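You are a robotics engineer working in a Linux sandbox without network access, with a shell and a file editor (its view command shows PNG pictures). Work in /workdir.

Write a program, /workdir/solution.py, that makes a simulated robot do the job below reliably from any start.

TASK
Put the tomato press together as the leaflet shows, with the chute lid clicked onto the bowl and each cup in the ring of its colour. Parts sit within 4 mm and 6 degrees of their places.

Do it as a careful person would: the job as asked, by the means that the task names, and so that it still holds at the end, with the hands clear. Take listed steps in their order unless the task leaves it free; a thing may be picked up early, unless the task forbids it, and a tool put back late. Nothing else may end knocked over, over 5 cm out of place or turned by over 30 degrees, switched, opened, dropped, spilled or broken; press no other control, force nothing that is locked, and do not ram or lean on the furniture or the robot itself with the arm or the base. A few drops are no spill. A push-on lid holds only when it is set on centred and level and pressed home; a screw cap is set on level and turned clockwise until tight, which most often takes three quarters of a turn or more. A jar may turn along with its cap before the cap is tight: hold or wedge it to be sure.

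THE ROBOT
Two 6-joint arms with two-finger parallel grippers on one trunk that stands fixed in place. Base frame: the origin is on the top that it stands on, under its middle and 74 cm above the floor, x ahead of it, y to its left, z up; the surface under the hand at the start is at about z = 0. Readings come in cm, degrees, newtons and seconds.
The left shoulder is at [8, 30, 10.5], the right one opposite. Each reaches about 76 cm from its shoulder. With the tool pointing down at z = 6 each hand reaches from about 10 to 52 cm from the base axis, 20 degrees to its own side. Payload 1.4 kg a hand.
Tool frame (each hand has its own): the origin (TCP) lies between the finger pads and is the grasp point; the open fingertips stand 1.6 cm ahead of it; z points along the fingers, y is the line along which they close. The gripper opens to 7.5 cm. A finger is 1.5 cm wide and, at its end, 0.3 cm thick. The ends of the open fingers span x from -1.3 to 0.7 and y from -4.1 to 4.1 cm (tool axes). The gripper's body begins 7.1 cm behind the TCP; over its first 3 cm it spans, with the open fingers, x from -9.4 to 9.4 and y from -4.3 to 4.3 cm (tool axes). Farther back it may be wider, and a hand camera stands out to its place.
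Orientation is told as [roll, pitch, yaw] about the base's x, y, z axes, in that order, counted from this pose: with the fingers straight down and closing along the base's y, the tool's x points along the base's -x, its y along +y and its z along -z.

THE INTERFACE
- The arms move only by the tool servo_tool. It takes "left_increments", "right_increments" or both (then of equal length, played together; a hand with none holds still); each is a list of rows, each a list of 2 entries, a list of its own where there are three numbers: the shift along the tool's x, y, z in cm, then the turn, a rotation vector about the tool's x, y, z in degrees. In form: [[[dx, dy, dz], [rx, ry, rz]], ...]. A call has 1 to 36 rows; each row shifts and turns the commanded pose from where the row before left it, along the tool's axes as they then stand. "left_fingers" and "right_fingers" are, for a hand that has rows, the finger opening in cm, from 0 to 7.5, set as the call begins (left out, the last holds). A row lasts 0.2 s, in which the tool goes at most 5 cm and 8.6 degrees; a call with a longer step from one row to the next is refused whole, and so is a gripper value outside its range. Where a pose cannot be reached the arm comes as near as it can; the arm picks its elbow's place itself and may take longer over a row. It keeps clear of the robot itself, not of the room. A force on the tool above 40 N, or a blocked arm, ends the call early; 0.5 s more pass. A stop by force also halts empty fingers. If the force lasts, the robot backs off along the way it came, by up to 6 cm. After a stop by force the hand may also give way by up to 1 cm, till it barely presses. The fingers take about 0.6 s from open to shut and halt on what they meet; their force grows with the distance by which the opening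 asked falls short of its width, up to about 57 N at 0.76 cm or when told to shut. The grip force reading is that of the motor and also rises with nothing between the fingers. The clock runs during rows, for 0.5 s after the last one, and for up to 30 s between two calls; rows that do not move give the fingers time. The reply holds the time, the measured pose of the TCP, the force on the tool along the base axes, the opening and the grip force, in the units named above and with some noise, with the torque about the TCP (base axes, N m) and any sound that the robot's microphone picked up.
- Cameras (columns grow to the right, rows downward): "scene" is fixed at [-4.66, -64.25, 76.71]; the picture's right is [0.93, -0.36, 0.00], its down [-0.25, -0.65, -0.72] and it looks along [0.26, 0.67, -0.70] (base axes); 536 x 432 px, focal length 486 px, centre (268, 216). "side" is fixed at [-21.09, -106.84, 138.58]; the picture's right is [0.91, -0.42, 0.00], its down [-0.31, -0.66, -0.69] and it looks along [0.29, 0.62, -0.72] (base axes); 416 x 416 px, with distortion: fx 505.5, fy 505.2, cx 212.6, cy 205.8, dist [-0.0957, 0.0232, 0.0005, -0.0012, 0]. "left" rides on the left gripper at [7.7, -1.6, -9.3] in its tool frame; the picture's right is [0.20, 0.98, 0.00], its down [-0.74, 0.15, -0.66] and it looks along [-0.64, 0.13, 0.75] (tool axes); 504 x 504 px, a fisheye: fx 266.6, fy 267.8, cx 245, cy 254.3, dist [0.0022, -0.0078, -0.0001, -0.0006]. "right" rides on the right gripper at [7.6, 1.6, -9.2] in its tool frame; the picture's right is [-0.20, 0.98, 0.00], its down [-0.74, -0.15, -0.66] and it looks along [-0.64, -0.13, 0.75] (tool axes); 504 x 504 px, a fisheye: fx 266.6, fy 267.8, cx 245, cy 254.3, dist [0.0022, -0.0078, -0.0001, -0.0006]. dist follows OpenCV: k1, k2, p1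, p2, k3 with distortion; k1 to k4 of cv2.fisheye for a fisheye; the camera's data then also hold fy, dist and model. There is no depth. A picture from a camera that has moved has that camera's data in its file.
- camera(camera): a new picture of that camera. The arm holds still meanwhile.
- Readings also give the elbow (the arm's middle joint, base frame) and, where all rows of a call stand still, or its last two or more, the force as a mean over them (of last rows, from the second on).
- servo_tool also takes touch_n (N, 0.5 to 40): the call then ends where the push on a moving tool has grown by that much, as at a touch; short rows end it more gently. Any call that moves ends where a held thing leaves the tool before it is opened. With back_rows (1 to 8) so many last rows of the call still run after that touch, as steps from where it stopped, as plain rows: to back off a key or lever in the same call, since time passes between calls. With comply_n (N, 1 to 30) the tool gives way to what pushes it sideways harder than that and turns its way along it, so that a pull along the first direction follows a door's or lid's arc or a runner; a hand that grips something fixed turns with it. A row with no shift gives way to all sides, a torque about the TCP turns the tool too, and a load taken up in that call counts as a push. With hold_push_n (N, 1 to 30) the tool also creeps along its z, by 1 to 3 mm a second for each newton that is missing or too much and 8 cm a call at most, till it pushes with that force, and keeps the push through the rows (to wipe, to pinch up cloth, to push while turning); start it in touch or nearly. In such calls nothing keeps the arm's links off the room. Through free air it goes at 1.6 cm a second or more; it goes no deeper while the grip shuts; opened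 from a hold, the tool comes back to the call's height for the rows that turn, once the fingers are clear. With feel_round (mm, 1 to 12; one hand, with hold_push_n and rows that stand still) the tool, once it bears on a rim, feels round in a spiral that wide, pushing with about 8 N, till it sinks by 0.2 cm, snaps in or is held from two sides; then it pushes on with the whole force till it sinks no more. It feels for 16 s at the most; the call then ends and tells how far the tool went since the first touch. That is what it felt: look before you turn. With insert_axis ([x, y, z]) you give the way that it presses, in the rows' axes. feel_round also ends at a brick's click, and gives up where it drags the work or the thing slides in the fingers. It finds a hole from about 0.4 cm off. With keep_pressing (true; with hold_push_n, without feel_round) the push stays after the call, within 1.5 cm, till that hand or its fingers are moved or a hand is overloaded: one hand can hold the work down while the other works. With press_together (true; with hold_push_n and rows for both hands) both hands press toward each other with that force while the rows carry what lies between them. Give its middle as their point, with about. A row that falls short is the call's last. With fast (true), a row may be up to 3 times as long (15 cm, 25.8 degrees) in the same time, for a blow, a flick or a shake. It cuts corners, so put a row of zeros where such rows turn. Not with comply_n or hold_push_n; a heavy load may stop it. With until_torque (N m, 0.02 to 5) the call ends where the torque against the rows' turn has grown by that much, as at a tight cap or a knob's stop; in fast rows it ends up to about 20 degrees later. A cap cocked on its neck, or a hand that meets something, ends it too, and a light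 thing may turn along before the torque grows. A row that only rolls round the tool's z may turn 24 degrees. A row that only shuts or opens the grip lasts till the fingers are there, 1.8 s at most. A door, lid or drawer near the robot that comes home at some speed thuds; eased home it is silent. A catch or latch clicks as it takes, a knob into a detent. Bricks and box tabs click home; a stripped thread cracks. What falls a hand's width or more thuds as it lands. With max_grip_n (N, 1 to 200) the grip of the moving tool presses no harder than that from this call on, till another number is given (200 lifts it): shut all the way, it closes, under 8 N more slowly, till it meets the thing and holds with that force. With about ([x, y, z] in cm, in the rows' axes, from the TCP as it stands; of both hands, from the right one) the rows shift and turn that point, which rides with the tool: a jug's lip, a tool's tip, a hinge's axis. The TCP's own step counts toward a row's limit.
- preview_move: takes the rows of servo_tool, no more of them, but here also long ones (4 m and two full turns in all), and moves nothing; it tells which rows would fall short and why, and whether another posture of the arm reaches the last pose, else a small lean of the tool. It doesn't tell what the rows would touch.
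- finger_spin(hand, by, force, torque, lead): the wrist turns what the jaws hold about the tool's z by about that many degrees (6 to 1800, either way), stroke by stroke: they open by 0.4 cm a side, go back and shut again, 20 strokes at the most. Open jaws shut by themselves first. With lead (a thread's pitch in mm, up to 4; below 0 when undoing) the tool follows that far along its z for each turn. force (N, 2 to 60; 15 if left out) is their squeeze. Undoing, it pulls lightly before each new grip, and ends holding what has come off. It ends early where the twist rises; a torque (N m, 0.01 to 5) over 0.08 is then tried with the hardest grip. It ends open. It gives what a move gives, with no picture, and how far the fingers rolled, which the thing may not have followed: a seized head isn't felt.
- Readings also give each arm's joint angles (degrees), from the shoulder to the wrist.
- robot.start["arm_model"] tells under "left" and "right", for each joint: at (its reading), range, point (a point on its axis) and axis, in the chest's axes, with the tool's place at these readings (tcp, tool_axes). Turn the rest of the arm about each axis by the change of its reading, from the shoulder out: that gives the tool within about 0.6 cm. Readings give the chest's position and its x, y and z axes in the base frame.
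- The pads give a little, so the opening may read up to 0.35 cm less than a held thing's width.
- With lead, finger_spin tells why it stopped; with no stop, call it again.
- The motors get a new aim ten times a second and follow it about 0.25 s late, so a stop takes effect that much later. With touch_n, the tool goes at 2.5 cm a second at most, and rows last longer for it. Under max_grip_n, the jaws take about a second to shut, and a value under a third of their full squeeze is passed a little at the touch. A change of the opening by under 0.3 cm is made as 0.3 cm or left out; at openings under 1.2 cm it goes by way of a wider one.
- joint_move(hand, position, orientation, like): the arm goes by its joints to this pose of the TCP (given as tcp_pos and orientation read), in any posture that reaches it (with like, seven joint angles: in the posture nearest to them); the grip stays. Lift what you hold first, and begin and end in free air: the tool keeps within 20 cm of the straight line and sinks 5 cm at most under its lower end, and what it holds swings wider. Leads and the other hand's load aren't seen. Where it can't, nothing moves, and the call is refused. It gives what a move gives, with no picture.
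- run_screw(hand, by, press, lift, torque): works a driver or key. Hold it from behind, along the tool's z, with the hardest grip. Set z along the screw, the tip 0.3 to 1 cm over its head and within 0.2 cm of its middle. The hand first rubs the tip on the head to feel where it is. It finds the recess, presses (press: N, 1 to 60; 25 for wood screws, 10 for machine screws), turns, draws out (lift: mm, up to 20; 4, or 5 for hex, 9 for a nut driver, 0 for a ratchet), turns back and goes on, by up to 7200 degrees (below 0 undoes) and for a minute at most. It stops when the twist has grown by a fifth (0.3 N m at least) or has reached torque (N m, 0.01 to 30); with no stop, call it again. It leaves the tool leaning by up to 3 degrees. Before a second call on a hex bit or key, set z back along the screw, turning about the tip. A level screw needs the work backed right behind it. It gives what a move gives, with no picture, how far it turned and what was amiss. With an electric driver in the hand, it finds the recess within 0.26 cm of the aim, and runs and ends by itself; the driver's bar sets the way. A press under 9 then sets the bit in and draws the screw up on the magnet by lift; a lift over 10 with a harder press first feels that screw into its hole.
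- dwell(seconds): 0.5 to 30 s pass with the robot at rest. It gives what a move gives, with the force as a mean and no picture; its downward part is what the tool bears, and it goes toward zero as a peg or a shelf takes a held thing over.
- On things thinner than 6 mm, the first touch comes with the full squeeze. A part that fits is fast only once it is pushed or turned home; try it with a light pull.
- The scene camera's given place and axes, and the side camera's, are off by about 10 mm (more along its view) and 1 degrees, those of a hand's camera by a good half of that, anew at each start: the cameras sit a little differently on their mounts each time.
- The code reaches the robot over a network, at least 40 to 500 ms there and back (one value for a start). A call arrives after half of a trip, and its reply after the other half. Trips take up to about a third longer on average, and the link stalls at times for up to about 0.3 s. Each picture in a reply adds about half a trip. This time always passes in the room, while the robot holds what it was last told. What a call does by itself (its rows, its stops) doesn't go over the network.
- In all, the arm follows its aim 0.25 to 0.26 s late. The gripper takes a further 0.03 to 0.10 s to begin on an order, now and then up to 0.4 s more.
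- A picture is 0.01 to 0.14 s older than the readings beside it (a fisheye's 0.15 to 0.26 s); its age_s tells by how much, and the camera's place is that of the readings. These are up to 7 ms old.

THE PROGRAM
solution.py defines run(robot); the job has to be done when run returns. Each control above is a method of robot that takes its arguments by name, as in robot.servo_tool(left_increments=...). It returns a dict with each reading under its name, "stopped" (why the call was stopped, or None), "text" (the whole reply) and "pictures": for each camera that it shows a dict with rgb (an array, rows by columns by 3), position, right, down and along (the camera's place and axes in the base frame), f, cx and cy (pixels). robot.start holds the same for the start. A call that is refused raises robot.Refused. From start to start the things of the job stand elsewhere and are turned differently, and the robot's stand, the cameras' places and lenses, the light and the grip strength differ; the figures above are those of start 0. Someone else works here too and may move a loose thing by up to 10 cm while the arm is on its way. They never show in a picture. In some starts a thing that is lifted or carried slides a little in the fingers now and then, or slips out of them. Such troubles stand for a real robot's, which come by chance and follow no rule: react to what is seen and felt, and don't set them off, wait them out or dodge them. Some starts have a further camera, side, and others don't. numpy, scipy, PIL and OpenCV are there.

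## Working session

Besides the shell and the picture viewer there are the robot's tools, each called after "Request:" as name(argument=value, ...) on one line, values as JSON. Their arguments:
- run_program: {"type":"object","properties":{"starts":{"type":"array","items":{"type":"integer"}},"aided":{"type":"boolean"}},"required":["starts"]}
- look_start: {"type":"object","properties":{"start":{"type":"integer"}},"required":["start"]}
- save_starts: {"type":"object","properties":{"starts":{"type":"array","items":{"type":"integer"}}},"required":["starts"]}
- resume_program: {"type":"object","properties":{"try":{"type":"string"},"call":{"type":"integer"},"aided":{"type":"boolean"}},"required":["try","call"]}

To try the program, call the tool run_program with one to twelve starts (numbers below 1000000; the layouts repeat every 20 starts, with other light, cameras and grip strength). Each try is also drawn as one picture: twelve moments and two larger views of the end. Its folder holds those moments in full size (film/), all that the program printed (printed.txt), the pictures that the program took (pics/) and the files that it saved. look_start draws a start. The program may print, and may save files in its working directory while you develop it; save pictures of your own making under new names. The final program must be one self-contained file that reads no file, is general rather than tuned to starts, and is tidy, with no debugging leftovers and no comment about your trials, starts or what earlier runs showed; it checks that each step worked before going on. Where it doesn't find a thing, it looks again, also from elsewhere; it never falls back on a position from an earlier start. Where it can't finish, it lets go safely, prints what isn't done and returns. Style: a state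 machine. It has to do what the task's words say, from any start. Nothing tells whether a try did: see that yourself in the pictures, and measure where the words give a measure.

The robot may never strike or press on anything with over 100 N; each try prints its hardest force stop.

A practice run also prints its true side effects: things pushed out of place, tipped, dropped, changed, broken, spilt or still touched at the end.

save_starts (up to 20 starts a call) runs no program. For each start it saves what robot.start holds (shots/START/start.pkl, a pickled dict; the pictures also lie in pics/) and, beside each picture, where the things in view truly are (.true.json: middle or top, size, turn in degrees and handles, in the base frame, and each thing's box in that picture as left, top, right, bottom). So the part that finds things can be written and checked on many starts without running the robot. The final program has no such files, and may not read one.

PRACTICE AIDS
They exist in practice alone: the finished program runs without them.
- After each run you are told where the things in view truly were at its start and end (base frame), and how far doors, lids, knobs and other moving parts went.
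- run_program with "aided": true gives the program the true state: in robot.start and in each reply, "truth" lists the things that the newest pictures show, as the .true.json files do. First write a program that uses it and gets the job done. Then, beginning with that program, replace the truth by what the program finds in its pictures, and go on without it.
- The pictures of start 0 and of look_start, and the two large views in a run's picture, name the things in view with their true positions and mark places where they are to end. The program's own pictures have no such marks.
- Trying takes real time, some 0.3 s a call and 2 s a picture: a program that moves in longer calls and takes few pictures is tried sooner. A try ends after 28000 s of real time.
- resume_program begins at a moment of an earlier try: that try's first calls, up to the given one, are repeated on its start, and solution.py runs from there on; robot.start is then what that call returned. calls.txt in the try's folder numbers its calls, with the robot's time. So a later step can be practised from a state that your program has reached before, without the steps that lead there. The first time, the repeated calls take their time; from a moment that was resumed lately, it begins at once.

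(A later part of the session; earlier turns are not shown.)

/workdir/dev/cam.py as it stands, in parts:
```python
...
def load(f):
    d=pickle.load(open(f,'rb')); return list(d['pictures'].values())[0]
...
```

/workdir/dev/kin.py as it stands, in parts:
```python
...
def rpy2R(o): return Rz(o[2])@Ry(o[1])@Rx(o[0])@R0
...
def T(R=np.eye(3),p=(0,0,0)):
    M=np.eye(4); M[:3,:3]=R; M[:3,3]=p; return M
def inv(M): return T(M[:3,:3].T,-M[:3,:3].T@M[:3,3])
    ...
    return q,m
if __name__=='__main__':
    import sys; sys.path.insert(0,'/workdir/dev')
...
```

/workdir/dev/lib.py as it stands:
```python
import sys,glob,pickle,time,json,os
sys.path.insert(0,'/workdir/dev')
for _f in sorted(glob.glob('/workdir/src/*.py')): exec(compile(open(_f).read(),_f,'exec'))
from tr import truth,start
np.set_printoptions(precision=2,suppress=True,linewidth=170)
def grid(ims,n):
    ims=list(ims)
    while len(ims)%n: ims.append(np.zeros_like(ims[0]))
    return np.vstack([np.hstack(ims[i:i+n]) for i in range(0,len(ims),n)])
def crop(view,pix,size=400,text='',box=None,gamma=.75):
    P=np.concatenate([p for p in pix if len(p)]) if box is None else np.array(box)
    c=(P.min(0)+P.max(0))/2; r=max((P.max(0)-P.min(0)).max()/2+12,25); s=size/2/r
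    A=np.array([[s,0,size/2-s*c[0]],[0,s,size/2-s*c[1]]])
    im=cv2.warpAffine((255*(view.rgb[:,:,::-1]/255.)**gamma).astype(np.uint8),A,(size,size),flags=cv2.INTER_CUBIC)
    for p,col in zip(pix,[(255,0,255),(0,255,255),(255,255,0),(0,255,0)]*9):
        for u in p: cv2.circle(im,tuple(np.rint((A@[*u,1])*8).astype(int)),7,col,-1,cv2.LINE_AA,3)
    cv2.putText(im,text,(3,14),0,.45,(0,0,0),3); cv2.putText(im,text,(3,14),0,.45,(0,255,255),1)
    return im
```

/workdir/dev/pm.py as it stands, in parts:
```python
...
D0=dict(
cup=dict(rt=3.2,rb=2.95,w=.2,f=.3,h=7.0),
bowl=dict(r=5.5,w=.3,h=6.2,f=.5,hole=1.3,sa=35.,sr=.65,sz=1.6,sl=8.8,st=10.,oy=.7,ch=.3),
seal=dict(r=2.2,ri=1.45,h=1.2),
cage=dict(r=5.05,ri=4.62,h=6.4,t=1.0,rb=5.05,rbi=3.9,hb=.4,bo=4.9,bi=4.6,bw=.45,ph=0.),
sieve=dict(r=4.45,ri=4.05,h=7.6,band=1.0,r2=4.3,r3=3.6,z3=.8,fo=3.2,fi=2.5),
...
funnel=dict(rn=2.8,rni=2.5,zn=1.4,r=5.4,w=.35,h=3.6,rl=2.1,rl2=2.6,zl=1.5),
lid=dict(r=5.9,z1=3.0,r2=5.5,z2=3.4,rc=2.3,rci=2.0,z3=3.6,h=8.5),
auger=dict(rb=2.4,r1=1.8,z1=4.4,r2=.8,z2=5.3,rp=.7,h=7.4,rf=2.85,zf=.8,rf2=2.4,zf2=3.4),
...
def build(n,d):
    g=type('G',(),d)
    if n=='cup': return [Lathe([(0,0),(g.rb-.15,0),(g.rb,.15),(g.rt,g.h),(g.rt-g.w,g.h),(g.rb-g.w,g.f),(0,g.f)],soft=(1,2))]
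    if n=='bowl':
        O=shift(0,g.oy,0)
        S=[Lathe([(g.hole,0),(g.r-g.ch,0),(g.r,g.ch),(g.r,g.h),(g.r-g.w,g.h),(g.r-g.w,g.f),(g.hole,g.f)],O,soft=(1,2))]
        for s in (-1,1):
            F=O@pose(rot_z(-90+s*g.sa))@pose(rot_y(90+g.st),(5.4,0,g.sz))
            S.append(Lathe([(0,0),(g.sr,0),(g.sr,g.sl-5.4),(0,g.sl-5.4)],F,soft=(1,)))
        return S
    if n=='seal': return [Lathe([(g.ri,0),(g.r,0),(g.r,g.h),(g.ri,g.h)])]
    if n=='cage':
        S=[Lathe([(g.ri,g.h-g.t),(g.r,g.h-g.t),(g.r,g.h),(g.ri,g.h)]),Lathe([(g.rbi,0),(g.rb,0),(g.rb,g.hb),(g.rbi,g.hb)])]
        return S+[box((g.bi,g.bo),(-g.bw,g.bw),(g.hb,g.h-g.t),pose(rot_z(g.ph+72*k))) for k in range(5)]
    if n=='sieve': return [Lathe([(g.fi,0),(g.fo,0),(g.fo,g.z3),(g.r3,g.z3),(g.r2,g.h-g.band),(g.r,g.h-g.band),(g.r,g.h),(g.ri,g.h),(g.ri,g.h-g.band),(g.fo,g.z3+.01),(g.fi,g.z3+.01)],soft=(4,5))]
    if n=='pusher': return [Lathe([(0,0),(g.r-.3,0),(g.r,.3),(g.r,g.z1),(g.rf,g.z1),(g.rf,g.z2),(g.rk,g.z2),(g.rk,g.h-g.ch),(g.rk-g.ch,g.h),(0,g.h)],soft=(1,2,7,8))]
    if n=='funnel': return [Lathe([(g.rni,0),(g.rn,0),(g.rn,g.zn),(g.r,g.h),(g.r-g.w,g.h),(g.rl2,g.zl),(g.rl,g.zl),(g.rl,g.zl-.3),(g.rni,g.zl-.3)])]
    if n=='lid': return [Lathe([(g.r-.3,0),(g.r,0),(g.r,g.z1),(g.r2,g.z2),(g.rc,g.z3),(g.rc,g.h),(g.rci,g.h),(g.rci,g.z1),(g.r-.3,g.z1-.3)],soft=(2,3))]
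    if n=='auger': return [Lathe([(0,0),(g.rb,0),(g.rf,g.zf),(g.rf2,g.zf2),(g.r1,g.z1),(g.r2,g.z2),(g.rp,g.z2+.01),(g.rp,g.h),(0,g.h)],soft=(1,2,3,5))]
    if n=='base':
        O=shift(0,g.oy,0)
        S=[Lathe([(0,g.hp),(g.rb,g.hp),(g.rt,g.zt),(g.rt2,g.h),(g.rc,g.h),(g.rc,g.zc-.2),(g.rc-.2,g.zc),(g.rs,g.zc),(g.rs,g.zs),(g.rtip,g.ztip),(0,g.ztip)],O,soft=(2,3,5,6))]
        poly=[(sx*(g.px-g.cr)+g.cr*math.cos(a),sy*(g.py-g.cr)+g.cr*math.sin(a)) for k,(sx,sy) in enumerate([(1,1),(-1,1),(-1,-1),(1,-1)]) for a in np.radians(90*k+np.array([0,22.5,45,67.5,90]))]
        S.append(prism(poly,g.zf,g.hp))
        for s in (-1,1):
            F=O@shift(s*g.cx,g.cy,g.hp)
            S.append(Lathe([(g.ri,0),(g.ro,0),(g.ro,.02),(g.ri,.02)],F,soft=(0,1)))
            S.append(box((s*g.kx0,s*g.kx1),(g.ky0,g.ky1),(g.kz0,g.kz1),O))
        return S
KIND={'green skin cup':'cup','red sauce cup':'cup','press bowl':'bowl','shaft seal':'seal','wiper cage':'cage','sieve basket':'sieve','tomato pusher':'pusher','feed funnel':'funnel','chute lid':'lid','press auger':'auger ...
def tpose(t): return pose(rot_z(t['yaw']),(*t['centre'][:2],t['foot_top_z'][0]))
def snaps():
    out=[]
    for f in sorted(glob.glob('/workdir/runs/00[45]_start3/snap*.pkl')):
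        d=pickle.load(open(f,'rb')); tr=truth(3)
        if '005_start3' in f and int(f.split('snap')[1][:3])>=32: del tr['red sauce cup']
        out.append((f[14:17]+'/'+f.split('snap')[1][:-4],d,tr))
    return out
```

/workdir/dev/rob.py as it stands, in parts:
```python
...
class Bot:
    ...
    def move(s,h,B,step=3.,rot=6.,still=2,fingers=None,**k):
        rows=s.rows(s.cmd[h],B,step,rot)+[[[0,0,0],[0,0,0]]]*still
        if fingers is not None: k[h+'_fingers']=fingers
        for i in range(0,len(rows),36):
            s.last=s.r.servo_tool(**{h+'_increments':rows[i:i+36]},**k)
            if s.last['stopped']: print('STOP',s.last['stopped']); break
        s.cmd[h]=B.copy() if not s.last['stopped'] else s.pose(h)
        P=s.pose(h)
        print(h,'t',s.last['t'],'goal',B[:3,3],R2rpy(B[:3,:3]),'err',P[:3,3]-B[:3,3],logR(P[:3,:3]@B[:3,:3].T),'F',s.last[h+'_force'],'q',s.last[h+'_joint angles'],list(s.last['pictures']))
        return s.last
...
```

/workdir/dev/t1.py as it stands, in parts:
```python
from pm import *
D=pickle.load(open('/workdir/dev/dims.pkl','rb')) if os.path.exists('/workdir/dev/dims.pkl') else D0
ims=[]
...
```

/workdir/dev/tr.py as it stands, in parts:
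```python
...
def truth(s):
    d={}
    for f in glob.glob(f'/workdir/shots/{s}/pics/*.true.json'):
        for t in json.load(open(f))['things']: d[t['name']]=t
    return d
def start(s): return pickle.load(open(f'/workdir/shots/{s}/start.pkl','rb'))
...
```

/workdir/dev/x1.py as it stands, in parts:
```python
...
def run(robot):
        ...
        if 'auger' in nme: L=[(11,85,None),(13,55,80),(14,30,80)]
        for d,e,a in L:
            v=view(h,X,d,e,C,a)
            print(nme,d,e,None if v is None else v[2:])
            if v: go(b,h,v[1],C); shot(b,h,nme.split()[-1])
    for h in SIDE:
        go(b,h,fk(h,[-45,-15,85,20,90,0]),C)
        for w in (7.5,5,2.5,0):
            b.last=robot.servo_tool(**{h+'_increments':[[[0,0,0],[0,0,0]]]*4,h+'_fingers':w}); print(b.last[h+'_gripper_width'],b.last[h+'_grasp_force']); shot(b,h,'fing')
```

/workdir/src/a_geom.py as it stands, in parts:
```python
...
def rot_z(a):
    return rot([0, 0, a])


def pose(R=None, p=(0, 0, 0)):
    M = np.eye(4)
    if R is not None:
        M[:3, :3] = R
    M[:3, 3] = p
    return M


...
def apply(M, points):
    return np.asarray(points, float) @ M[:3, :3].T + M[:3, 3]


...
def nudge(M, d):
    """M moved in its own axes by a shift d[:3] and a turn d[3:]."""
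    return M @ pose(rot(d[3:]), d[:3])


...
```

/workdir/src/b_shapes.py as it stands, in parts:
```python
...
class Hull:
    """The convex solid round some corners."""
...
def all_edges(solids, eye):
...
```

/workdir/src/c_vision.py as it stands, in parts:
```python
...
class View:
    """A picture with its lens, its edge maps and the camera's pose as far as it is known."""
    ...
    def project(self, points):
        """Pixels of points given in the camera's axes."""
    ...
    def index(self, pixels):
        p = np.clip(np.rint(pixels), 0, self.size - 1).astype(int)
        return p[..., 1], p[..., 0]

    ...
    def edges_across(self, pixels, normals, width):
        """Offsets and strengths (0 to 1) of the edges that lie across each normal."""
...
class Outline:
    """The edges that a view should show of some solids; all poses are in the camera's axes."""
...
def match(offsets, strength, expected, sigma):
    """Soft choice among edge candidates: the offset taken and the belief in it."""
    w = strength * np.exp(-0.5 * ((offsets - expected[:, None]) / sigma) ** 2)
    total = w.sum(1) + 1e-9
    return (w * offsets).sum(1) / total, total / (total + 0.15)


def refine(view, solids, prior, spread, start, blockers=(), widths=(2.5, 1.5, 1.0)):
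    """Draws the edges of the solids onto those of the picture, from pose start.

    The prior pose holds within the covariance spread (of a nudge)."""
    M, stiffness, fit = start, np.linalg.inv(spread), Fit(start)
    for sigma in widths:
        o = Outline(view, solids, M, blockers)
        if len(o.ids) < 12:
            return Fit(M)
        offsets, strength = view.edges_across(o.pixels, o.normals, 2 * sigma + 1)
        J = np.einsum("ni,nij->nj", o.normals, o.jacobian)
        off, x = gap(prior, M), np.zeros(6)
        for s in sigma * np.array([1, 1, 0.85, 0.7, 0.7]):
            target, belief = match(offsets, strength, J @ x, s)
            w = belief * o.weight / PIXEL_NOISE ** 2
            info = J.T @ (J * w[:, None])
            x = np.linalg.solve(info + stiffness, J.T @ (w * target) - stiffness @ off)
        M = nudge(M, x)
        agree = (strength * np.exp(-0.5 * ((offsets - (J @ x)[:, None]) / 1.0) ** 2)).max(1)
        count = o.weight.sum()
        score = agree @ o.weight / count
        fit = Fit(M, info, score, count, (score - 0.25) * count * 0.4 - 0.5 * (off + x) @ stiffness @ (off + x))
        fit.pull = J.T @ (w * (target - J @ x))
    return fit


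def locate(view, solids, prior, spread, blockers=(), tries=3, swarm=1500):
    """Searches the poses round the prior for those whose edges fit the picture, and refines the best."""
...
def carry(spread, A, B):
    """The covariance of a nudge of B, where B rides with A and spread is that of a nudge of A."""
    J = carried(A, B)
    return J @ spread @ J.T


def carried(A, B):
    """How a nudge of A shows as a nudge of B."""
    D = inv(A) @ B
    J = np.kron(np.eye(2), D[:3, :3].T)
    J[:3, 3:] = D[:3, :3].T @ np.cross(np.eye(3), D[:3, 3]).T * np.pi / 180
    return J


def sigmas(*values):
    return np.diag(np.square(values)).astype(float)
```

View /workdir/out/a.png

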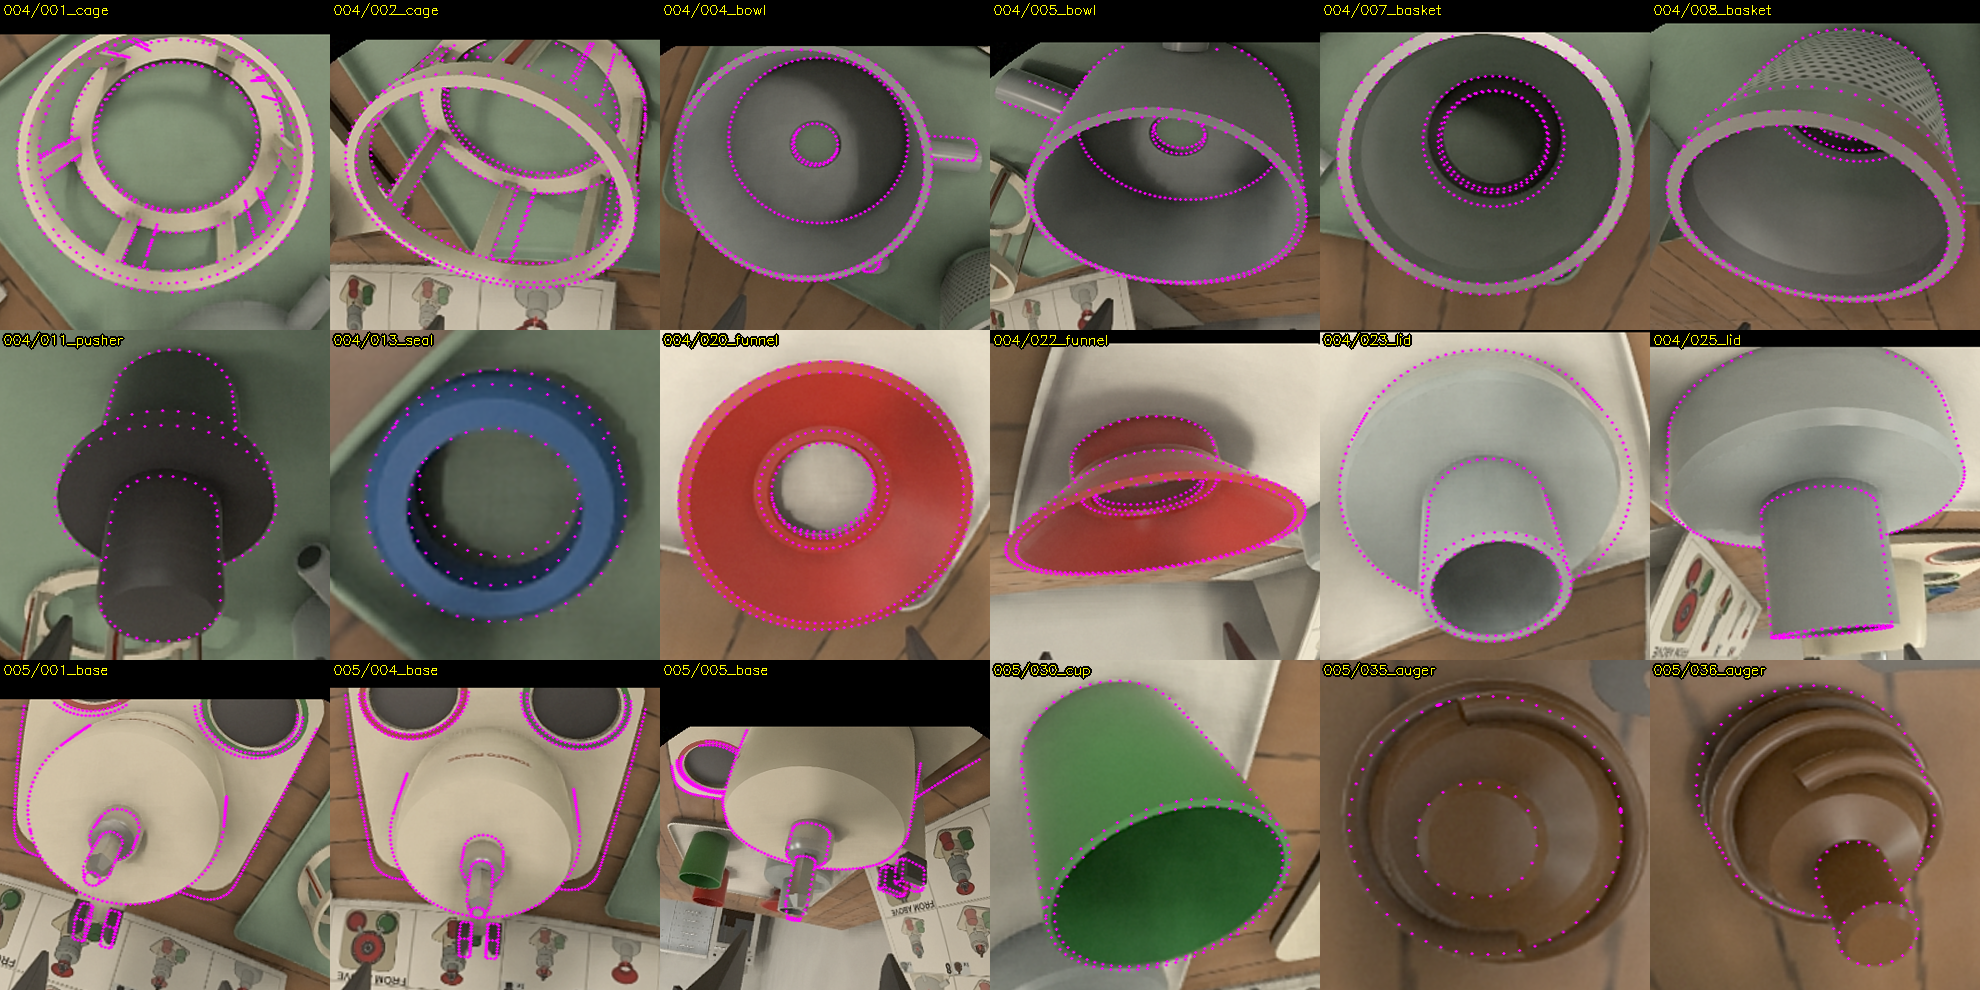

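```bash
cd /workdir/dev; python3 -c "
from pm import *
ims=[]
for tag,d,tr in snaps():
    if tag[:7] in ('005/041','005/044','005/045','005/048'):
        im=d['pictures'][d['hand']]['rgb'][200:470,10:470,::-1]
        im=cv2.resize((255*np.clip(im/170.,0,1)**.6).astype(np.uint8),None,fx=2,fy=2,interpolation=cv2.INTER_CUBIC)
        for x in range(20,470,20):
            cv2.putText(im,str(x),((x-10)*2-12,10),0,.35,(255,0,0),1)
            for y in range(220,470,20):
                cv2.circle(im,((x-10)*2,(y-200)*2),1,(255,0,255),-1); cv2.putText(im,str(y),(0,(y-200)*2+4),0,.35,(255,0,0),1)
        ims.append(im)
        v=View(d['pictures'][d['hand']]); h=d['hand']
        import kin
        print(inv(pose(kin.rpy2R(d[h+'_orientation']),d[h+'_tcp_pos']))@v.pose*100)
cv2.imwrite('../out/a.png',grid(ims,2))
"
```

```text
[[  20.13  -73.86  -64.34  781.89]
 [  97.95   15.24   13.15 -169.63]
 [   0.09  -65.67   75.42 -934.78]
 [   0.      0.      0.    100.  ]]
[[  20.15  -73.83  -64.37  781.26]
 [  97.95   15.2    13.22 -173.62]
 [   0.03  -65.72   75.37 -934.69]
 [   0.      0.      0.    100.  ]]
[[ -20.36  -73.94  -64.18  776.  ]
 [  97.9   -15.4   -13.32  153.24]
 [  -0.04  -65.54   75.52 -936.83]
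 [   0.      0.      0.    100.  ]]
[[ -20.35  -73.94  -64.18  775.01]
 [  97.91  -15.34  -13.38  152.77]
 [   0.05  -65.56   75.51 -936.68]
 [   0.      0.      0.    100.  ]]
```

View /workdir/out/a.png

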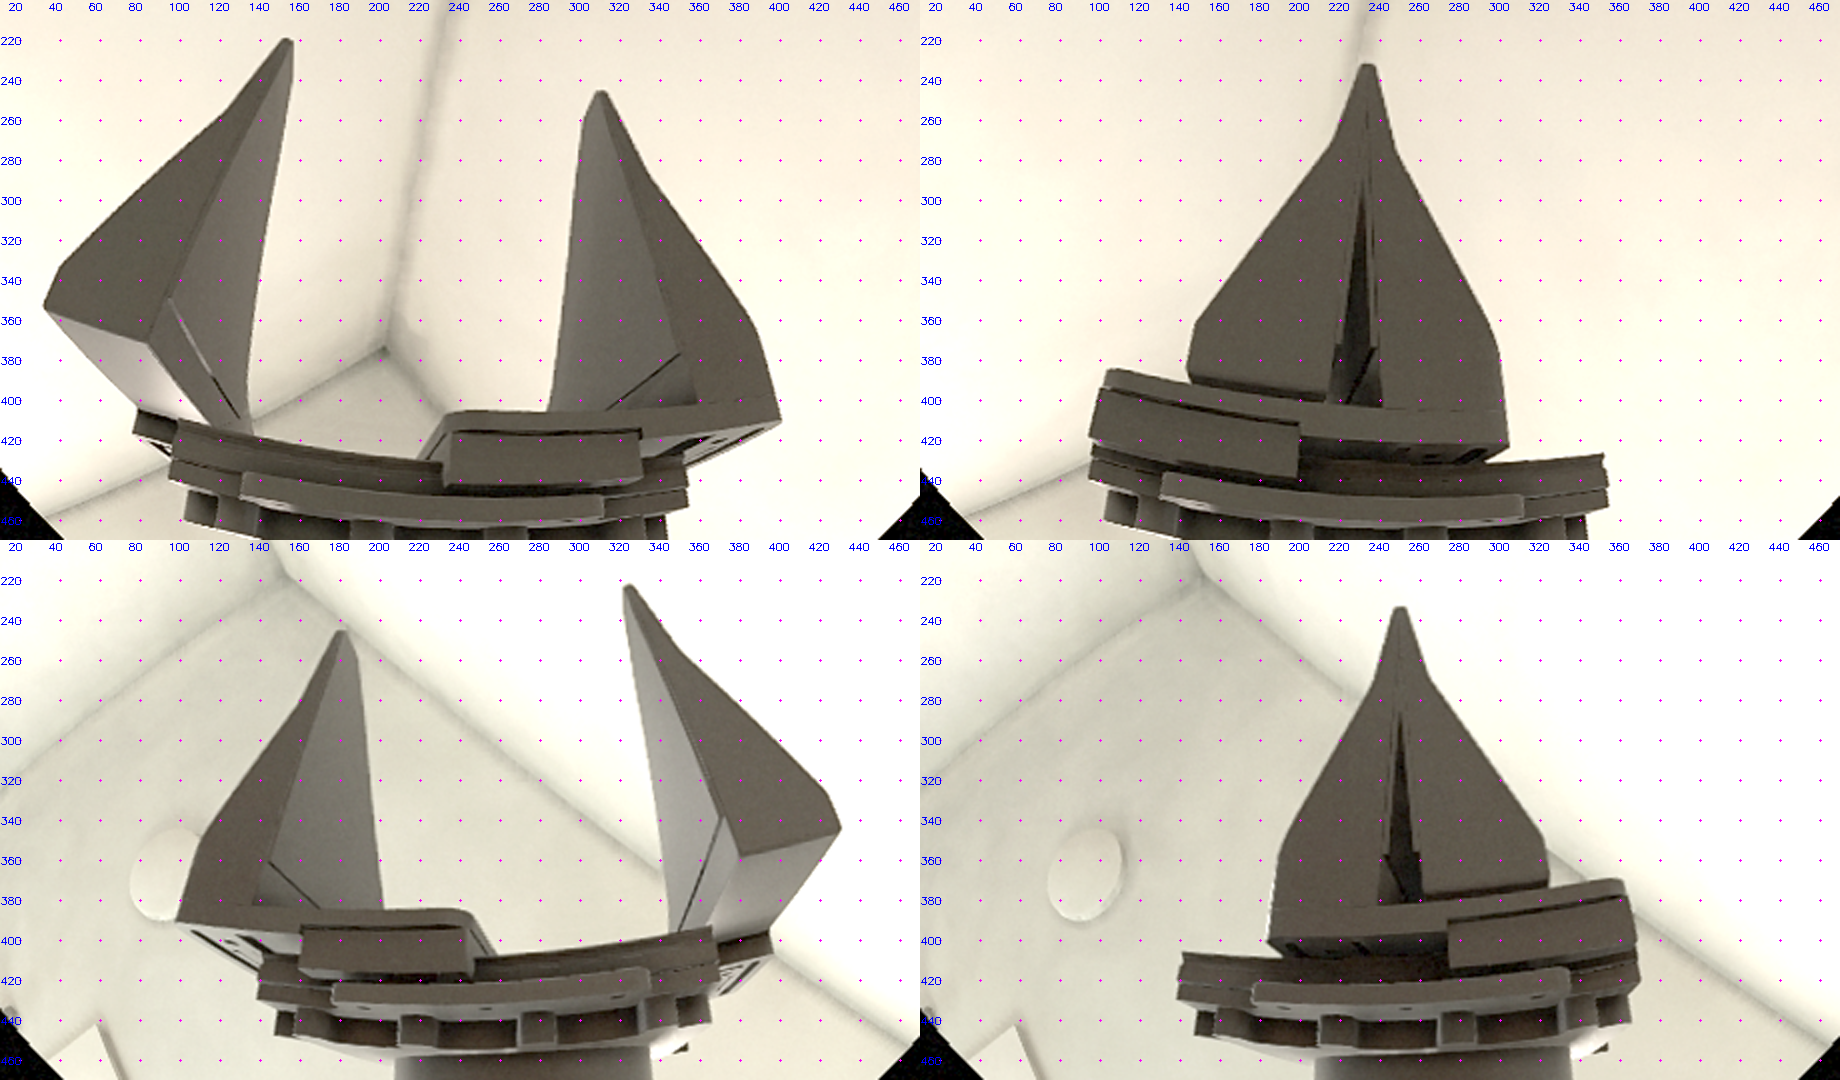

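```bash
cd /workdir/dev; python3 -c "
from pm import *
import kin
from scipy.optimize import least_squares
S={t[:7]:d for t,d,tr in snaps()}
def mount(d,h): return inv(pose(kin.rpy2R(d[h+'_orientation']),d[h+'_tcp_pos']))@View(d['pictures'][h]).pose
for s in range(0,20,3):
    st=start(s); print(s,mount(st,'left')[:3,3],mount(st,'right')[:3,3],mount(st,'left')[:3,2]*100)
P={'left':[(-1,'tip',(154,219.5),(232,232)),(-1,'kink',(122,257),(217,272)),(-1,'knee',(40,333),(148,361)),(-1,'heel',(32,354),(144,387)),(-1,'iheel',(83,372),(214,400)),(-1,'notch',(95,348),(219,372)),(1,'tip',(310,246),(236,232)),(1,'kink',(333,283),(247,272)),(1,'knee',(388,361),(297,366)),(1,'heel',(400,409),(304,421)),(1,'notch',(350,376),(238,374)),(1,'slide',(234,406),(104,385))],
'right':[(1,'tip',(324.5,223),(252,233.5)),(1,'kink',(350,255),(264,268)),(1,'knee',(423,326),(321,349)),(1,'heel',(431,345),(325,371)),(1,'notch',(371,338),(259,356)),(-1,'tip',(180,245.5),(248,233.5)),(-1,'knee',(113,349),(191,354)),(-1,'heel',(99,390),(184,400))]}
for h,d in (('left',S['005/041']),('right',S['005/045'])):
    v=View(d['pictures'][h]); C=inv(mount(d,h))
    for s,n,a,b in P[h]:
        r=least_squares(lambda x: np.r_[v.project(apply(C,x+[0,3.75*s,0]))-a,v.project(apply(C,x))-b],[0,0,0]); print(h,s,n,r.x,r.fun)
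ims=[]
for k in ('004/040','004/041','004/039','004/044'):
    ims.append(crop(View(S[k]['pictures']['left']),[],480,box=[(150,220),(275,345)],gamma=.5))
cv2.imwrite('../out/a.png',grid(ims,4))
"
```

```text
0 [ 7.68 -1.57 -9.25] [ 7.58  1.53 -9.15] [-64.29  13.31  75.43]
3 [ 7.7  -1.68 -9.27] [ 7.8   1.55 -9.33] [-64.29  13.44  75.41]
6 [ 7.76 -1.69 -9.26] [ 7.78  1.6  -9.33] [-64.25  13.41  75.44]
9 [ 7.77 -1.54 -9.28] [ 7.69  1.64 -9.32] [-64.22  13.27  75.5 ]
12 [ 7.77 -1.52 -9.29] [ 7.71  1.6  -9.36] [-64.4   13.38  75.33]
15 [ 7.66 -1.59 -9.28] [ 7.75  1.55 -9.38] [-64.13  13.42  75.55]
18 [ 7.63 -1.65 -9.27] [ 7.75  1.54 -9.35] [-64.32  13.38  75.39]
left -1 tip [ 0.43 -0.78  0.74] [-0.02  0.17  0.03 -0.17]
left -1 kink [ 0.65 -1.29 -2.24] [ 0.02 -0.13 -0.02  0.13]
left -1 knee [ 0.58 -3.03 -6.17] [-0.02  0.05  0.01 -0.04]
left -1 heel [ 0.57 -3.   -6.97] [-0.22  0.56  0.1  -0.52]
left -1 iheel [ 0.67 -1.06 -7.05] [-0.41  1.39  0.14 -1.38]
left -1 notch [ 0.6  -0.96 -6.17] [-0.22  0.88  0.09 -0.87]
left 1 tip [ 0.42 -0.6   0.74] [ 0.12 -0.67 -0.1   0.63]
left 1 kink [ 0.63 -0.12 -1.94] [-0.07  0.51  0.07 -0.47]
left 1 knee [ 0.54  1.5  -5.71] [ 0.13  2.24  0.07 -1.9 ]
left 1 heel [ 0.42  1.57 -7.57] [ 0.07  0.36 -0.01 -0.3 ]
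left 1 notch [ 0.59 -0.4  -6.18] [ 0.02  0.41  0.03 -0.35]
left 1 slide [ 0.32 -4.21 -7.12] [ 0.   -0.01 -0.    0.01]
right 1 tip [-0.28  0.26  1.54] [-0.08 -0.51  0.08  0.51]
right 1 kink [-0.1   0.75 -1.25] [-0.06 -0.34  0.05  0.34]
right 1 knee [-0.14  2.41 -5.33] [ 0.05  0.17 -0.03 -0.16]
right 1 heel [-0.14  2.42 -6.12] [ 0.09  0.3  -0.05 -0.28]
right 1 notch [-0.1   0.38 -5.3 ] [-0.01 -0.04  0.    0.04]
right -1 tip [-0.27  0.05  1.61] [-0.02 -0.11  0.02  0.1 ]
right -1 knee [-0.7  -2.32 -4.55] [-0.06  3.45 -0.16 -3.01]
right -1 heel [-0.41 -2.22 -6.58] [-0.27  2.06  0.03 -1.76]
```

View /workdir/out/a.png

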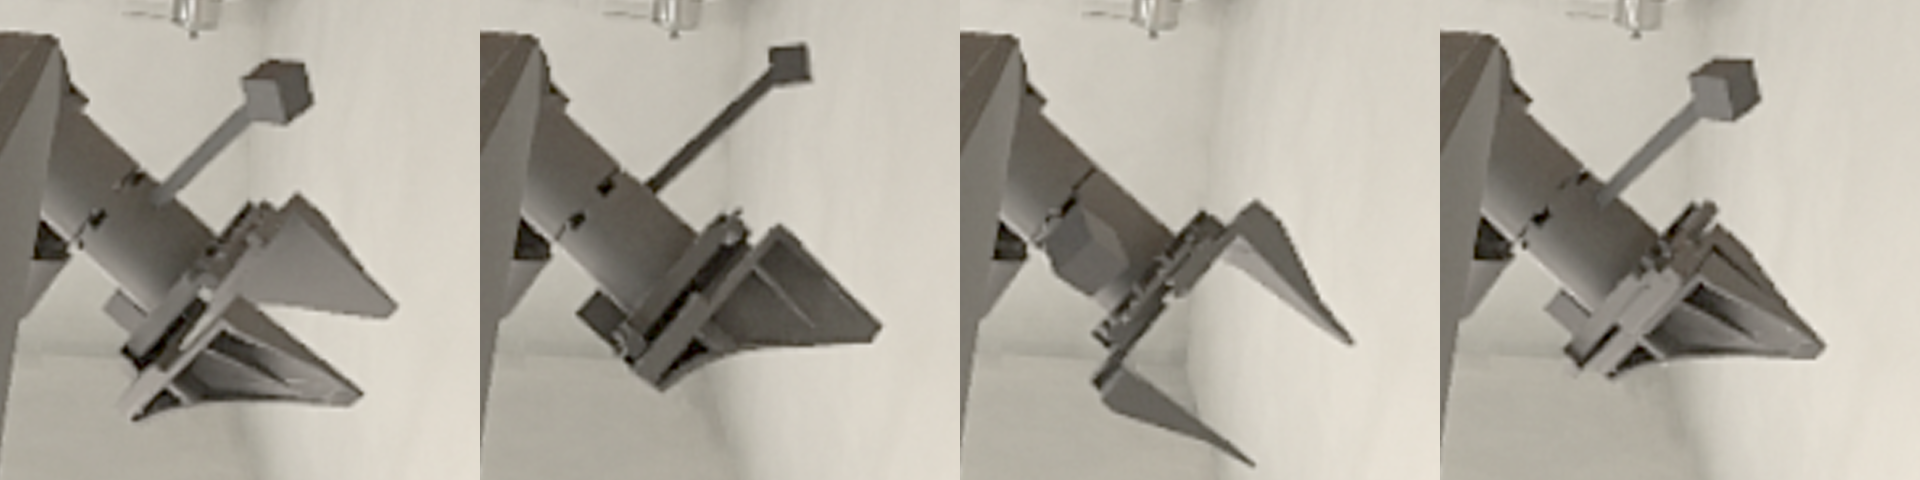

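```bash
cd /workdir/dev; cat > fing.py <<'E'
from pm import *
import kin
F0=dict(xt=0.1,yt=.22,yi0=0.0,wt=.8,xk=.3,yk=.6,zk=-1.25,yik=.05,bk=-2.2,xn=.3,yn=2.28,zn=-5.33,yin=.25,bn=-4.3,zh=-6.15,ybk=.05,ybn=.25)
def fbuild(d,w):
    g=type('G',(),d); out=[]
    for s in (-1,1):
        tip=[(g.xt,g.yi0,1.6),(g.xt,g.yt,1.6),(g.xt-g.wt,g.yi0,1.6),(g.xt-g.wt,g.yt,1.6)]
        kink=[(g.xk,g.yik,g.zk),(g.xk,g.yk,g.zk),(g.bk,g.yik,g.zk),(g.bk,g.yk,g.zk)]
        knee=[(g.xn,g.yin,g.zn),(g.xn,g.yn,g.zn),(g.bn,g.yin,g.zn),(g.bn,g.yn,g.zn)]
        for c in (tip+kink,kink+knee): out.append(Hull((np.array(c)+[0,w/2,0])*[1,s,1]))
        out.append(box((g.bn,g.xn),(s*(w/2+g.yin),s*(w/2+g.yn)),(-7.5,g.zn-.001),drawn=False))
    out.append(box((-9,.1),(-4.6,4.6),(-12,-6.3),drawn=False))
    return out
NOM={h:pose(np.array([[.203*s,.979,0],[-.7385,.153*s,-.6565],[-.643,.1335*s,.7542]]).T,[7.72,-1.58*s,-9.3]) for h,s in (('left',1),('right',-1))}
for M in NOM.values():
    u,_,vt=np.linalg.svd(M[:3,:3]); M[:3,:3]=u@vt
def dimjac(v,M,o,S,Sp,eps):
    eye=inv(M)[:3,3]; p0=all_edges(S,eye)[0]; out=[]
    for S2,e in zip(Sp,eps):
        p=all_edges(S2,eye)[0]
        out.append(((v.project(apply(M,p[o.ids]))-o.pixels)*o.normals).sum(1)/e if p.shape==p0.shape else np.zeros(len(o.ids)))
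    return np.array(out).T
if __name__=='__main__':
    G=[]
    for s in range(20):
        st=start(s)
        for h in ('left','right'):
            vs=[(View(st['pictures'][h]),7.5)]
            if s==3: vs=[(View(d['pictures'][h]),d[h+'_gripper_width']) for t,d,_ in snaps() if 'fing' in t and d['hand']==h]+vs
            G.append([h,vs,None,s])
    d=dict(F0); keys=[k for k in d if k not in('yi0','ybk','ybn')]
    sp=carry(sigmas(.5,.5,.5,.6,.6,.6),np.eye(4),inv(NOM['left']))
    for g in G:
        M=inv(NOM[g[0]]); g[2]=locate(g[1][0][0],fbuild(d,7.5),M,carry(sigmas(.5,.5,.5,.6,.6,.6),np.eye(4),M),tries=5,swarm=3000).pose; g[1][0][0].maps=None
    for it in range(8):
        B={w:(fbuild(d,w),[fbuild({**d,k:d[k]+1e-4},w) for k in keys]) for w in {w for g in G for _,w in g[1]}}
        n=len(keys); H=np.zeros((n+6*len(G),)*2); b=np.zeros(len(H)); sg=max(.7,2-.3*it); sc=[]
        H[:n,:n]+=np.eye(n)/.5**2; b[:n]+=np.array([F0[k]-d[k] for k in keys])/.5**2
        for i,(h,vs,M,s) in enumerate(G):
            ix=np.r_[np.arange(n),n+6*i+np.arange(6)]
            K=np.linalg.inv(carry(sigmas(.5,.5,.5,.6,.6,.6),np.eye(4),M)); H[np.ix_(ix[n:],ix[n:])]+=K; b[ix[n:]]-=K@gap(inv(NOM[h]),M)
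            for v,w in vs:
                o=Outline(v,B[w][0],M); off,st=v.edges_across(o.pixels,o.normals,4); t,be=match(off,st,np.zeros(len(off)),sg)
                J=np.c_[dimjac(v,M,o,*B[w],[1e-4]*n),np.einsum('ni,nij->nj',o.normals,o.jacobian)]; W=be*o.weight*o.outline*(4 if s==3 else 1)
                H[np.ix_(ix,ix)]+=J.T@(J*W[:,None]); b[ix]+=J.T@(W*t)
            sc.append((be*o.outline).sum()/o.outline.sum())
        x=np.linalg.solve(H,b)
        for k,e in zip(keys,x): d[k]+=e
        for i,g in enumerate(G): g[2]=nudge(g[2],x[n+6*i:n+6*i+6])
    print({k:round(float(v),2) for k,v in d.items()},np.array(sc))
    E=np.array([np.r_[inv(g[2])[:3,3]-NOM[g[0]][:3,3],gap(NOM[g[0]],inv(g[2]))[3:]] for g in G]); print(E[::2].mean(0),E[1::2].mean(0),E.std(0)); print(E[6:8])
    pickle.dump((d,{(g[3],g[0]):inv(g[2]) for g in G}),open('fing.pkl','wb'))
    cv2.imwrite('../out/a.png',grid([crop(v,[(lambda o:o.pixels[o.outline])(Outline(v,fbuild(d,w),G[i][2]))],480) for i,j in ((6,0),(6,3),(7,1),(4,0)) for v,w in [G[i][1][j]]],4))
E
time python3 fing.py
```

```text
{'xt': 0.41, 'yt': 0.24, 'yi0': 0.0, 'wt': 1.32, 'xk': 0.56, 'yk': 0.64, 'zk': -1.24, 'yik': -0.02, 'bk': -2.64, 'xn': 0.58, 'yn': 2.33, 'zn': -5.4, 'yin': 0.18, 'bn': -3.27, 'zh': -6.15, 'ybk': 0.05, 'ybn': 0.25} [0.53 0.58 0.55 0.61 0.61 0.48 0.53 0.55 0.56 0.57 0.6  0.58 0.59 0.62 0.56 0.56 0.54 0.37 0.56 0.47 0.6  0.39 0.55 0.61 0.54 0.52 0.57 0.59 0.6  0.56 0.6  0.53 0.58
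 0.57 0.54 0.48 0.55 0.61 0.54 0.63]
[-0.07  0.08 -0.02  0.02 -0.15  0.09] [ 0.   -0.02  0.05 -0.16  0.32  0.1 ] [0.44 0.33 0.55 0.44 0.36 0.29]
[[ 0.05  0.65  0.79  0.15 -0.35 -0.03]
 [ 0.71 -0.18 -0.22  0.4   0.02 -0.32]]
real	1m3.208s
user	1m5.889s
sys	0m6.634s
```

View /workdir/out/a.png

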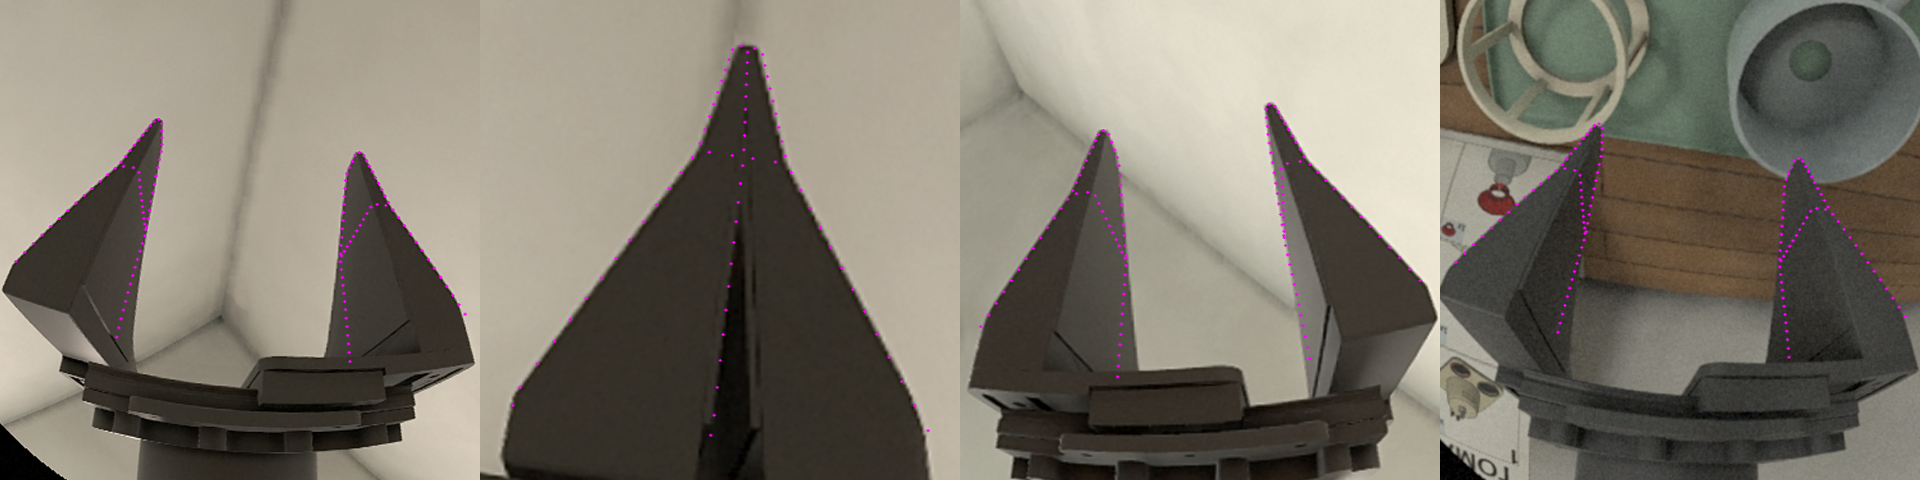

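```bash
cd /workdir/dev; python3 - <<'E'
s=open('fing.py').read()
s=s.replace("F0=dict(xt=0.1,yt=.22,yi0=0.0,wt=.8,xk=.3,yk=.6,zk=-1.25,yik=.05,bk=-2.2,xn=.3,yn=2.28,zn=-5.33,yin=.25,bn=-4.3,","F0=dict(xt=0.41,yt=.24,yi0=0.0,wt=1.3,xk=.56,yk=.64,zk=-1.25,yik=.0,bk=-2.6,xn=.58,yn=2.33,zn=-5.4,yin=.18,bn=-5.2,")
s=s.replace("        out.append(box((g.bn","""        for H in out[-2:]:
            k=(np.abs(H.tangents[:,2])>.1)|(H.points[:,2]>1); H.points,H.tangents,H.n0,H.n1=H.points[k],H.tangents[k],H.n0[k],H.n1[k]
        out.append(box((g.bn""")
open('fing.py','w').write(s)
s=open('pm.py').read()
s=s.replace("rot_z(g.ph+72*k))) for k in range(5)","rot_z(g.ph+60*k))) for k in range(6)")
s=s.replace("seal=dict(r=2.2,ri=1.45,h=1.2)","seal=dict(r=2.2,ri=1.45,h=1.2,rt=2.1)").replace("(g.r,0),(g.r,g.h),(g.ri,g.h)])]","(g.r,0),(g.rt,g.h),(g.ri,g.h)])]")
s=s.replace("rc=2.3,rci=2.0","rc=2.25,rci=1.95").replace("lid=dict(r=5.9,","lid=dict(r=5.85,")
open('pm.py','w').write(s)
E
python3 fing.py | cut -c1-260
cat > bundle.py <<'E'
from fing import *
FD,MOUNT=pickle.load(open('fing.pkl','rb'))
D=pickle.load(open('dims.pkl','rb')) if os.path.exists('dims.pkl') and 'fresh' not in sys.argv else {}
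D={k:{a:D.get(k,{}).get(a,b) for a,b in D0[k].items()} for k in D0}
FIX={'h':.03,'ztip':.03,'px':.03,'py':.03,'rp':.2,'dp':.01}
names=list(KIND); tr0=truth(3); OP={n:tpose(tr0[n]) for n in names}
V=[]
for tag,d,tr in snaps():
    if 'fing' in tag or tag[:7] in('004/019','004/039','004/040','004/041','004/042','004/043','004/044','004/035','004/036','004/037','004/034','004/027','004/028'): continue
    h=d['hand']; v=View(d['pictures'][h]); nm=inv(pose(kin.rpy2R(d[h+'_orientation']),d[h+'_tcp_pos']))@v.pose
    tool=pose(kin.rpy2R(d[h+'_orientation']),d[h+'_tcp_pos'])
    V.append(dict(tag=tag,v=v,h=h,d=d,tool=tool,C0=tool@MOUNT[3,h],names=[n for n in names if n in tr],fb=(fbuild(FD,d[h+'_gripper_width']),inv(MOUNT[3,h]))))
class Group:
    drawn=True
def world(S,ns):
    out=[]
    for n in ns:
        for s in S[KIND[n]]:
            c=type(s).__new__(type(s)); c.__dict__.update(s.__dict__); c.frame=OP[n]@s.frame; out.append(c)
    return out
S={k:build(k,D[k]) for k in D}
old=pickle.load(open('views.pkl','rb')) if os.path.exists('views.pkl') and 'fresh' not in sys.argv and 'reloc' not in sys.argv else {}
for w in V:
    if w['tag'] in old: w['C']=old[w['tag']]['C']; continue
    M=inv(w['C0']); sp=carry(sigmas(.6,.6,.6,2,2,2),inv(MOUNT[3,w['h']]),M)
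    ns=[n for n in w['names'] if np.linalg.norm(OP[n][:3,3]-w['C0'][:3,3])<40]
    w['C']=inv(locate(w['v'],world(S,ns),M,sp,[w['fb']],swarm=4000,tries=4).pose); w['v'].maps=None
keys=[(k,a) for k in D for a in D[k]]; nd=len(keys); no=3*len(names); N=nd+no+6*len(V)
for it,sg in enumerate([2.5,2.5,2,2,1.5,1.2,1,.8,.8] if 'fresh' in sys.argv else [1.6,1.3,1,.8,.8]):
    S={k:build(k,D[k]) for k in D}; Sp={k:[build(k,{**D[k],a:D[k][a]+1e-4}) for a in D[k]] for k in D}
    H=np.zeros((N,N)); b=np.zeros(N)
    for i,(k,a) in enumerate(keys):
        s=FIX.get(a,8 if a in('sa','st','ph') else .3); H[i,i]+=1/s**2; b[i]+=(D0[k][a]-D[k][a])/s**2
    for j,n in enumerate(names):
        ix=nd+3*j+np.arange(3); K=1/np.array([.04,.04,.3])**2; H[ix,ix]+=K; b[ix]-=K*gap(tpose(tr0[n]),OP[n])[[0,1,5]]
    for i,w in enumerate(V):
        iv=nd+no+6*i+np.arange(6); Ci=inv(w['C']); v=w['v']
        K=np.linalg.inv(carry(sigmas(1,1,1,3,3,3),inv(MOUNT[3,w['h']]),np.eye(4))); H[np.ix_(iv,iv)]+=K; b[iv]-=K@gap(w['C0'],w['C'])
        w['sc']={}; w['info']=np.zeros((6,6))
        for n in w['names']:
            M=Ci@OP[n]; k=KIND[n]
            if np.linalg.norm(M[:3,3])>42: continue
            o=Outline(v,S[k],M,[w['fb']]+[(S[KIND[m]],Ci@OP[m]) for m in w['names'] if m!=n])
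            if len(o.ids)<15: continue
            off,st=v.edges_across(o.pixels,o.normals,2*sg+1); t,be=match(off,st,np.zeros(len(off)),sg)
            Jp=np.einsum('ni,nij->nj',o.normals,o.jacobian); Jc=-Jp@carried(np.eye(4),M)
            J=np.c_[dimjac(v,M,o,S[k],Sp[k],[1e-4]*99),Jp[:,[0,1,5]],Jc]; W=be*o.weight
            ix=np.r_[[keys.index((k,a)) for a in D[k]],nd+3*names.index(n)+np.arange(3),iv]
            H[np.ix_(ix,ix)]+=J.T@(J*W[:,None]); b[ix]+=J.T@(W*t); w['sc'][k]=round(float(be.mean()),2); w['info']+=Jc.T@(Jc*W[:,None])
    x=np.linalg.solve(H,b)*1.3
    for (k,a),e in zip(keys,x): D[k][a]+=e
    for j,n in enumerate(names): e=x[nd+3*j:][:3]; OP[n]=nudge(OP[n],[e[0],e[1],0,0,0,e[2]])
    for i,w in enumerate(V): w['C']=nudge(w['C'],x[nd+no+6*i:][:6])
pickle.dump(D,open('dims.pkl','wb')); pickle.dump({w['tag']:{k:w[k] for k in('C','C0','tool','h','info','sc')}|{'OP':OP,'q':w['d'][w['h']+'_joint angles'],'cmd':w['d']['cmd']} for w in V},open('views.pkl','wb'))
for k in D: print(k,' '.join(f'{a}={v:.2f}' for a,v in D[k].items()))
print([np.round(gap(tpose(tr0[n]),OP[n])[[0,1,5]],2).tolist() for n in names])
print('low',[(w['tag'],round(np.mean(list(w['sc'].values()) or [0]),2)) for w in V if np.mean(list(w['sc'].values()) or [0])<.5])
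E
time python3 bundle.py fresh
cat > t2.py <<'E'
from pm import *
D=pickle.load(open('dims.pkl','rb')); W=pickle.load(open('views.pkl','rb')); S={k:build(k,D[k]) for k in D}; ims=[]
SN={t[:7]:(t,d) for t,d,tr in snaps()}
size=int(sys.argv[1])
for a in sys.argv[2:]:
    tag,d=SN[a[:7]]; v=View(d['pictures'][d['hand']]); w=W[tag]; nm=[k for k in KIND if k.endswith(a[8:] or tag.split('_')[1].replace('stair','base'))][0]
    ims.append(crop(v,[Outline(v,S[KIND[nm]],inv(w['C'])@w['OP'][nm]).pixels],size,tag))
cv2.imwrite('/workdir/out/a.png',grid(ims,2000//size))
E
python3 t2.py 400 004/001 004/003 004/004 004/006 004/007 004/009 004/012 004/014 004/021 004/024 004/017 005/005 005/039 005/031 005/036
```

```text
{'xt': 0.48, 'yt': 0.25, 'yi0': 0.0, 'wt': 1.22, 'xk': 0.65, 'yk': 0.64, 'zk': -1.25, 'yik': 0.07, 'bk': -3.12, 'xn': 0.7, 'yn': 2.09, 'zn': -4.85, 'yin': 0.23, 'bn': -6.01, 'zh': -6.15, 'ybk': 0.05, 'ybn': 0.25} [0.8  0.85 0.81 0.84 0.83 0.8  0.77 0.85 0.81 0
 0.82 0.8  0.84 0.85 0.84 0.83 0.84]
[ 0.02  0.05 -0.03 -0.03 -0.05  0.02] [ 0.03 -0.05  0.18  0.04  0.43  0.16] [0.48 0.31 0.64 0.3  0.38 0.32]
[[ 0.16  0.58  0.75  0.09 -0.08 -0.14]
 [ 0.81 -0.11 -0.23  0.35 -0.21 -0.17]]
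cup rt=3.28 rb=3.06 w=0.02 f=0.31 h=6.94
bowl r=5.50 w=0.35 h=6.18 f=0.50 hole=1.46 sa=32.03 sr=0.65 sz=1.77 sl=9.14 st=10.67 oy=0.42 ch=0.24
seal r=2.22 ri=1.45 h=1.13 rt=1.99
cage r=4.97 ri=4.58 h=6.37 t=0.82 rb=5.07 rbi=3.97 hb=0.47 bo=4.89 bi=4.56 bw=0.38 ph=-0.02
sieve r=4.43 ri=4.01 h=7.59 band=0.94 r2=4.38 r3=3.40 z3=0.42 fo=3.08 fi=2.49
pusher r=1.92 z1=4.58 z2=4.98 rf=2.53 rk=1.28 h=7.89 ch=0.24
funnel rn=2.86 rni=2.68 zn=1.32 r=5.37 w=0.40 h=3.58 rl=2.12 rl2=2.79 zl=1.56
lid r=5.81 z1=2.71 r2=5.44 z2=3.44 rc=2.42 rci=2.02 z3=3.42 h=8.49
auger rb=2.60 r1=1.94 z1=4.57 r2=0.80 z2=5.14 rp=0.75 h=7.38 rf=2.84 zf=1.08 rf2=2.43 zf2=3.37
base oy=2.77 rb=6.48 rt=5.93 zt=8.78 rt2=5.61 h=9.75 rc=1.38 zc=11.64 rs=0.63 zs=14.26 rtip=0.27 ztip=15.08 hp=1.26 cx=5.77 cy=-9.39 ro=3.46 ri=3.46 rp=3.05 dp=0.50 px=10.52 py=11.29 cr=3.27 kx0=0.74 kx1=1.70 ky0=5.93 ky1=7.58 kz0=9.86 kz1=11.63 zf=0.44
[[-0.06, -0.01, 0.0], [0.05, 0.0, 0.0], [0.06, -0.01, -0.03], [0.02, -0.03, 0.0], [0.04, -0.03, -0.0], [0.02, -0.01, -0.0], [0.08, -0.01, 0.0], [0.03, -0.1, 0.0], [-0.03, -0.11, -0.0], [-0.0, 0.02, 0.0], [-0.0, 0.22, -0.47]]
low [('005/039_base', np.float64(0.43))]
real	2m24.728s
user	2m35.555s
sys	0m13.475s
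```

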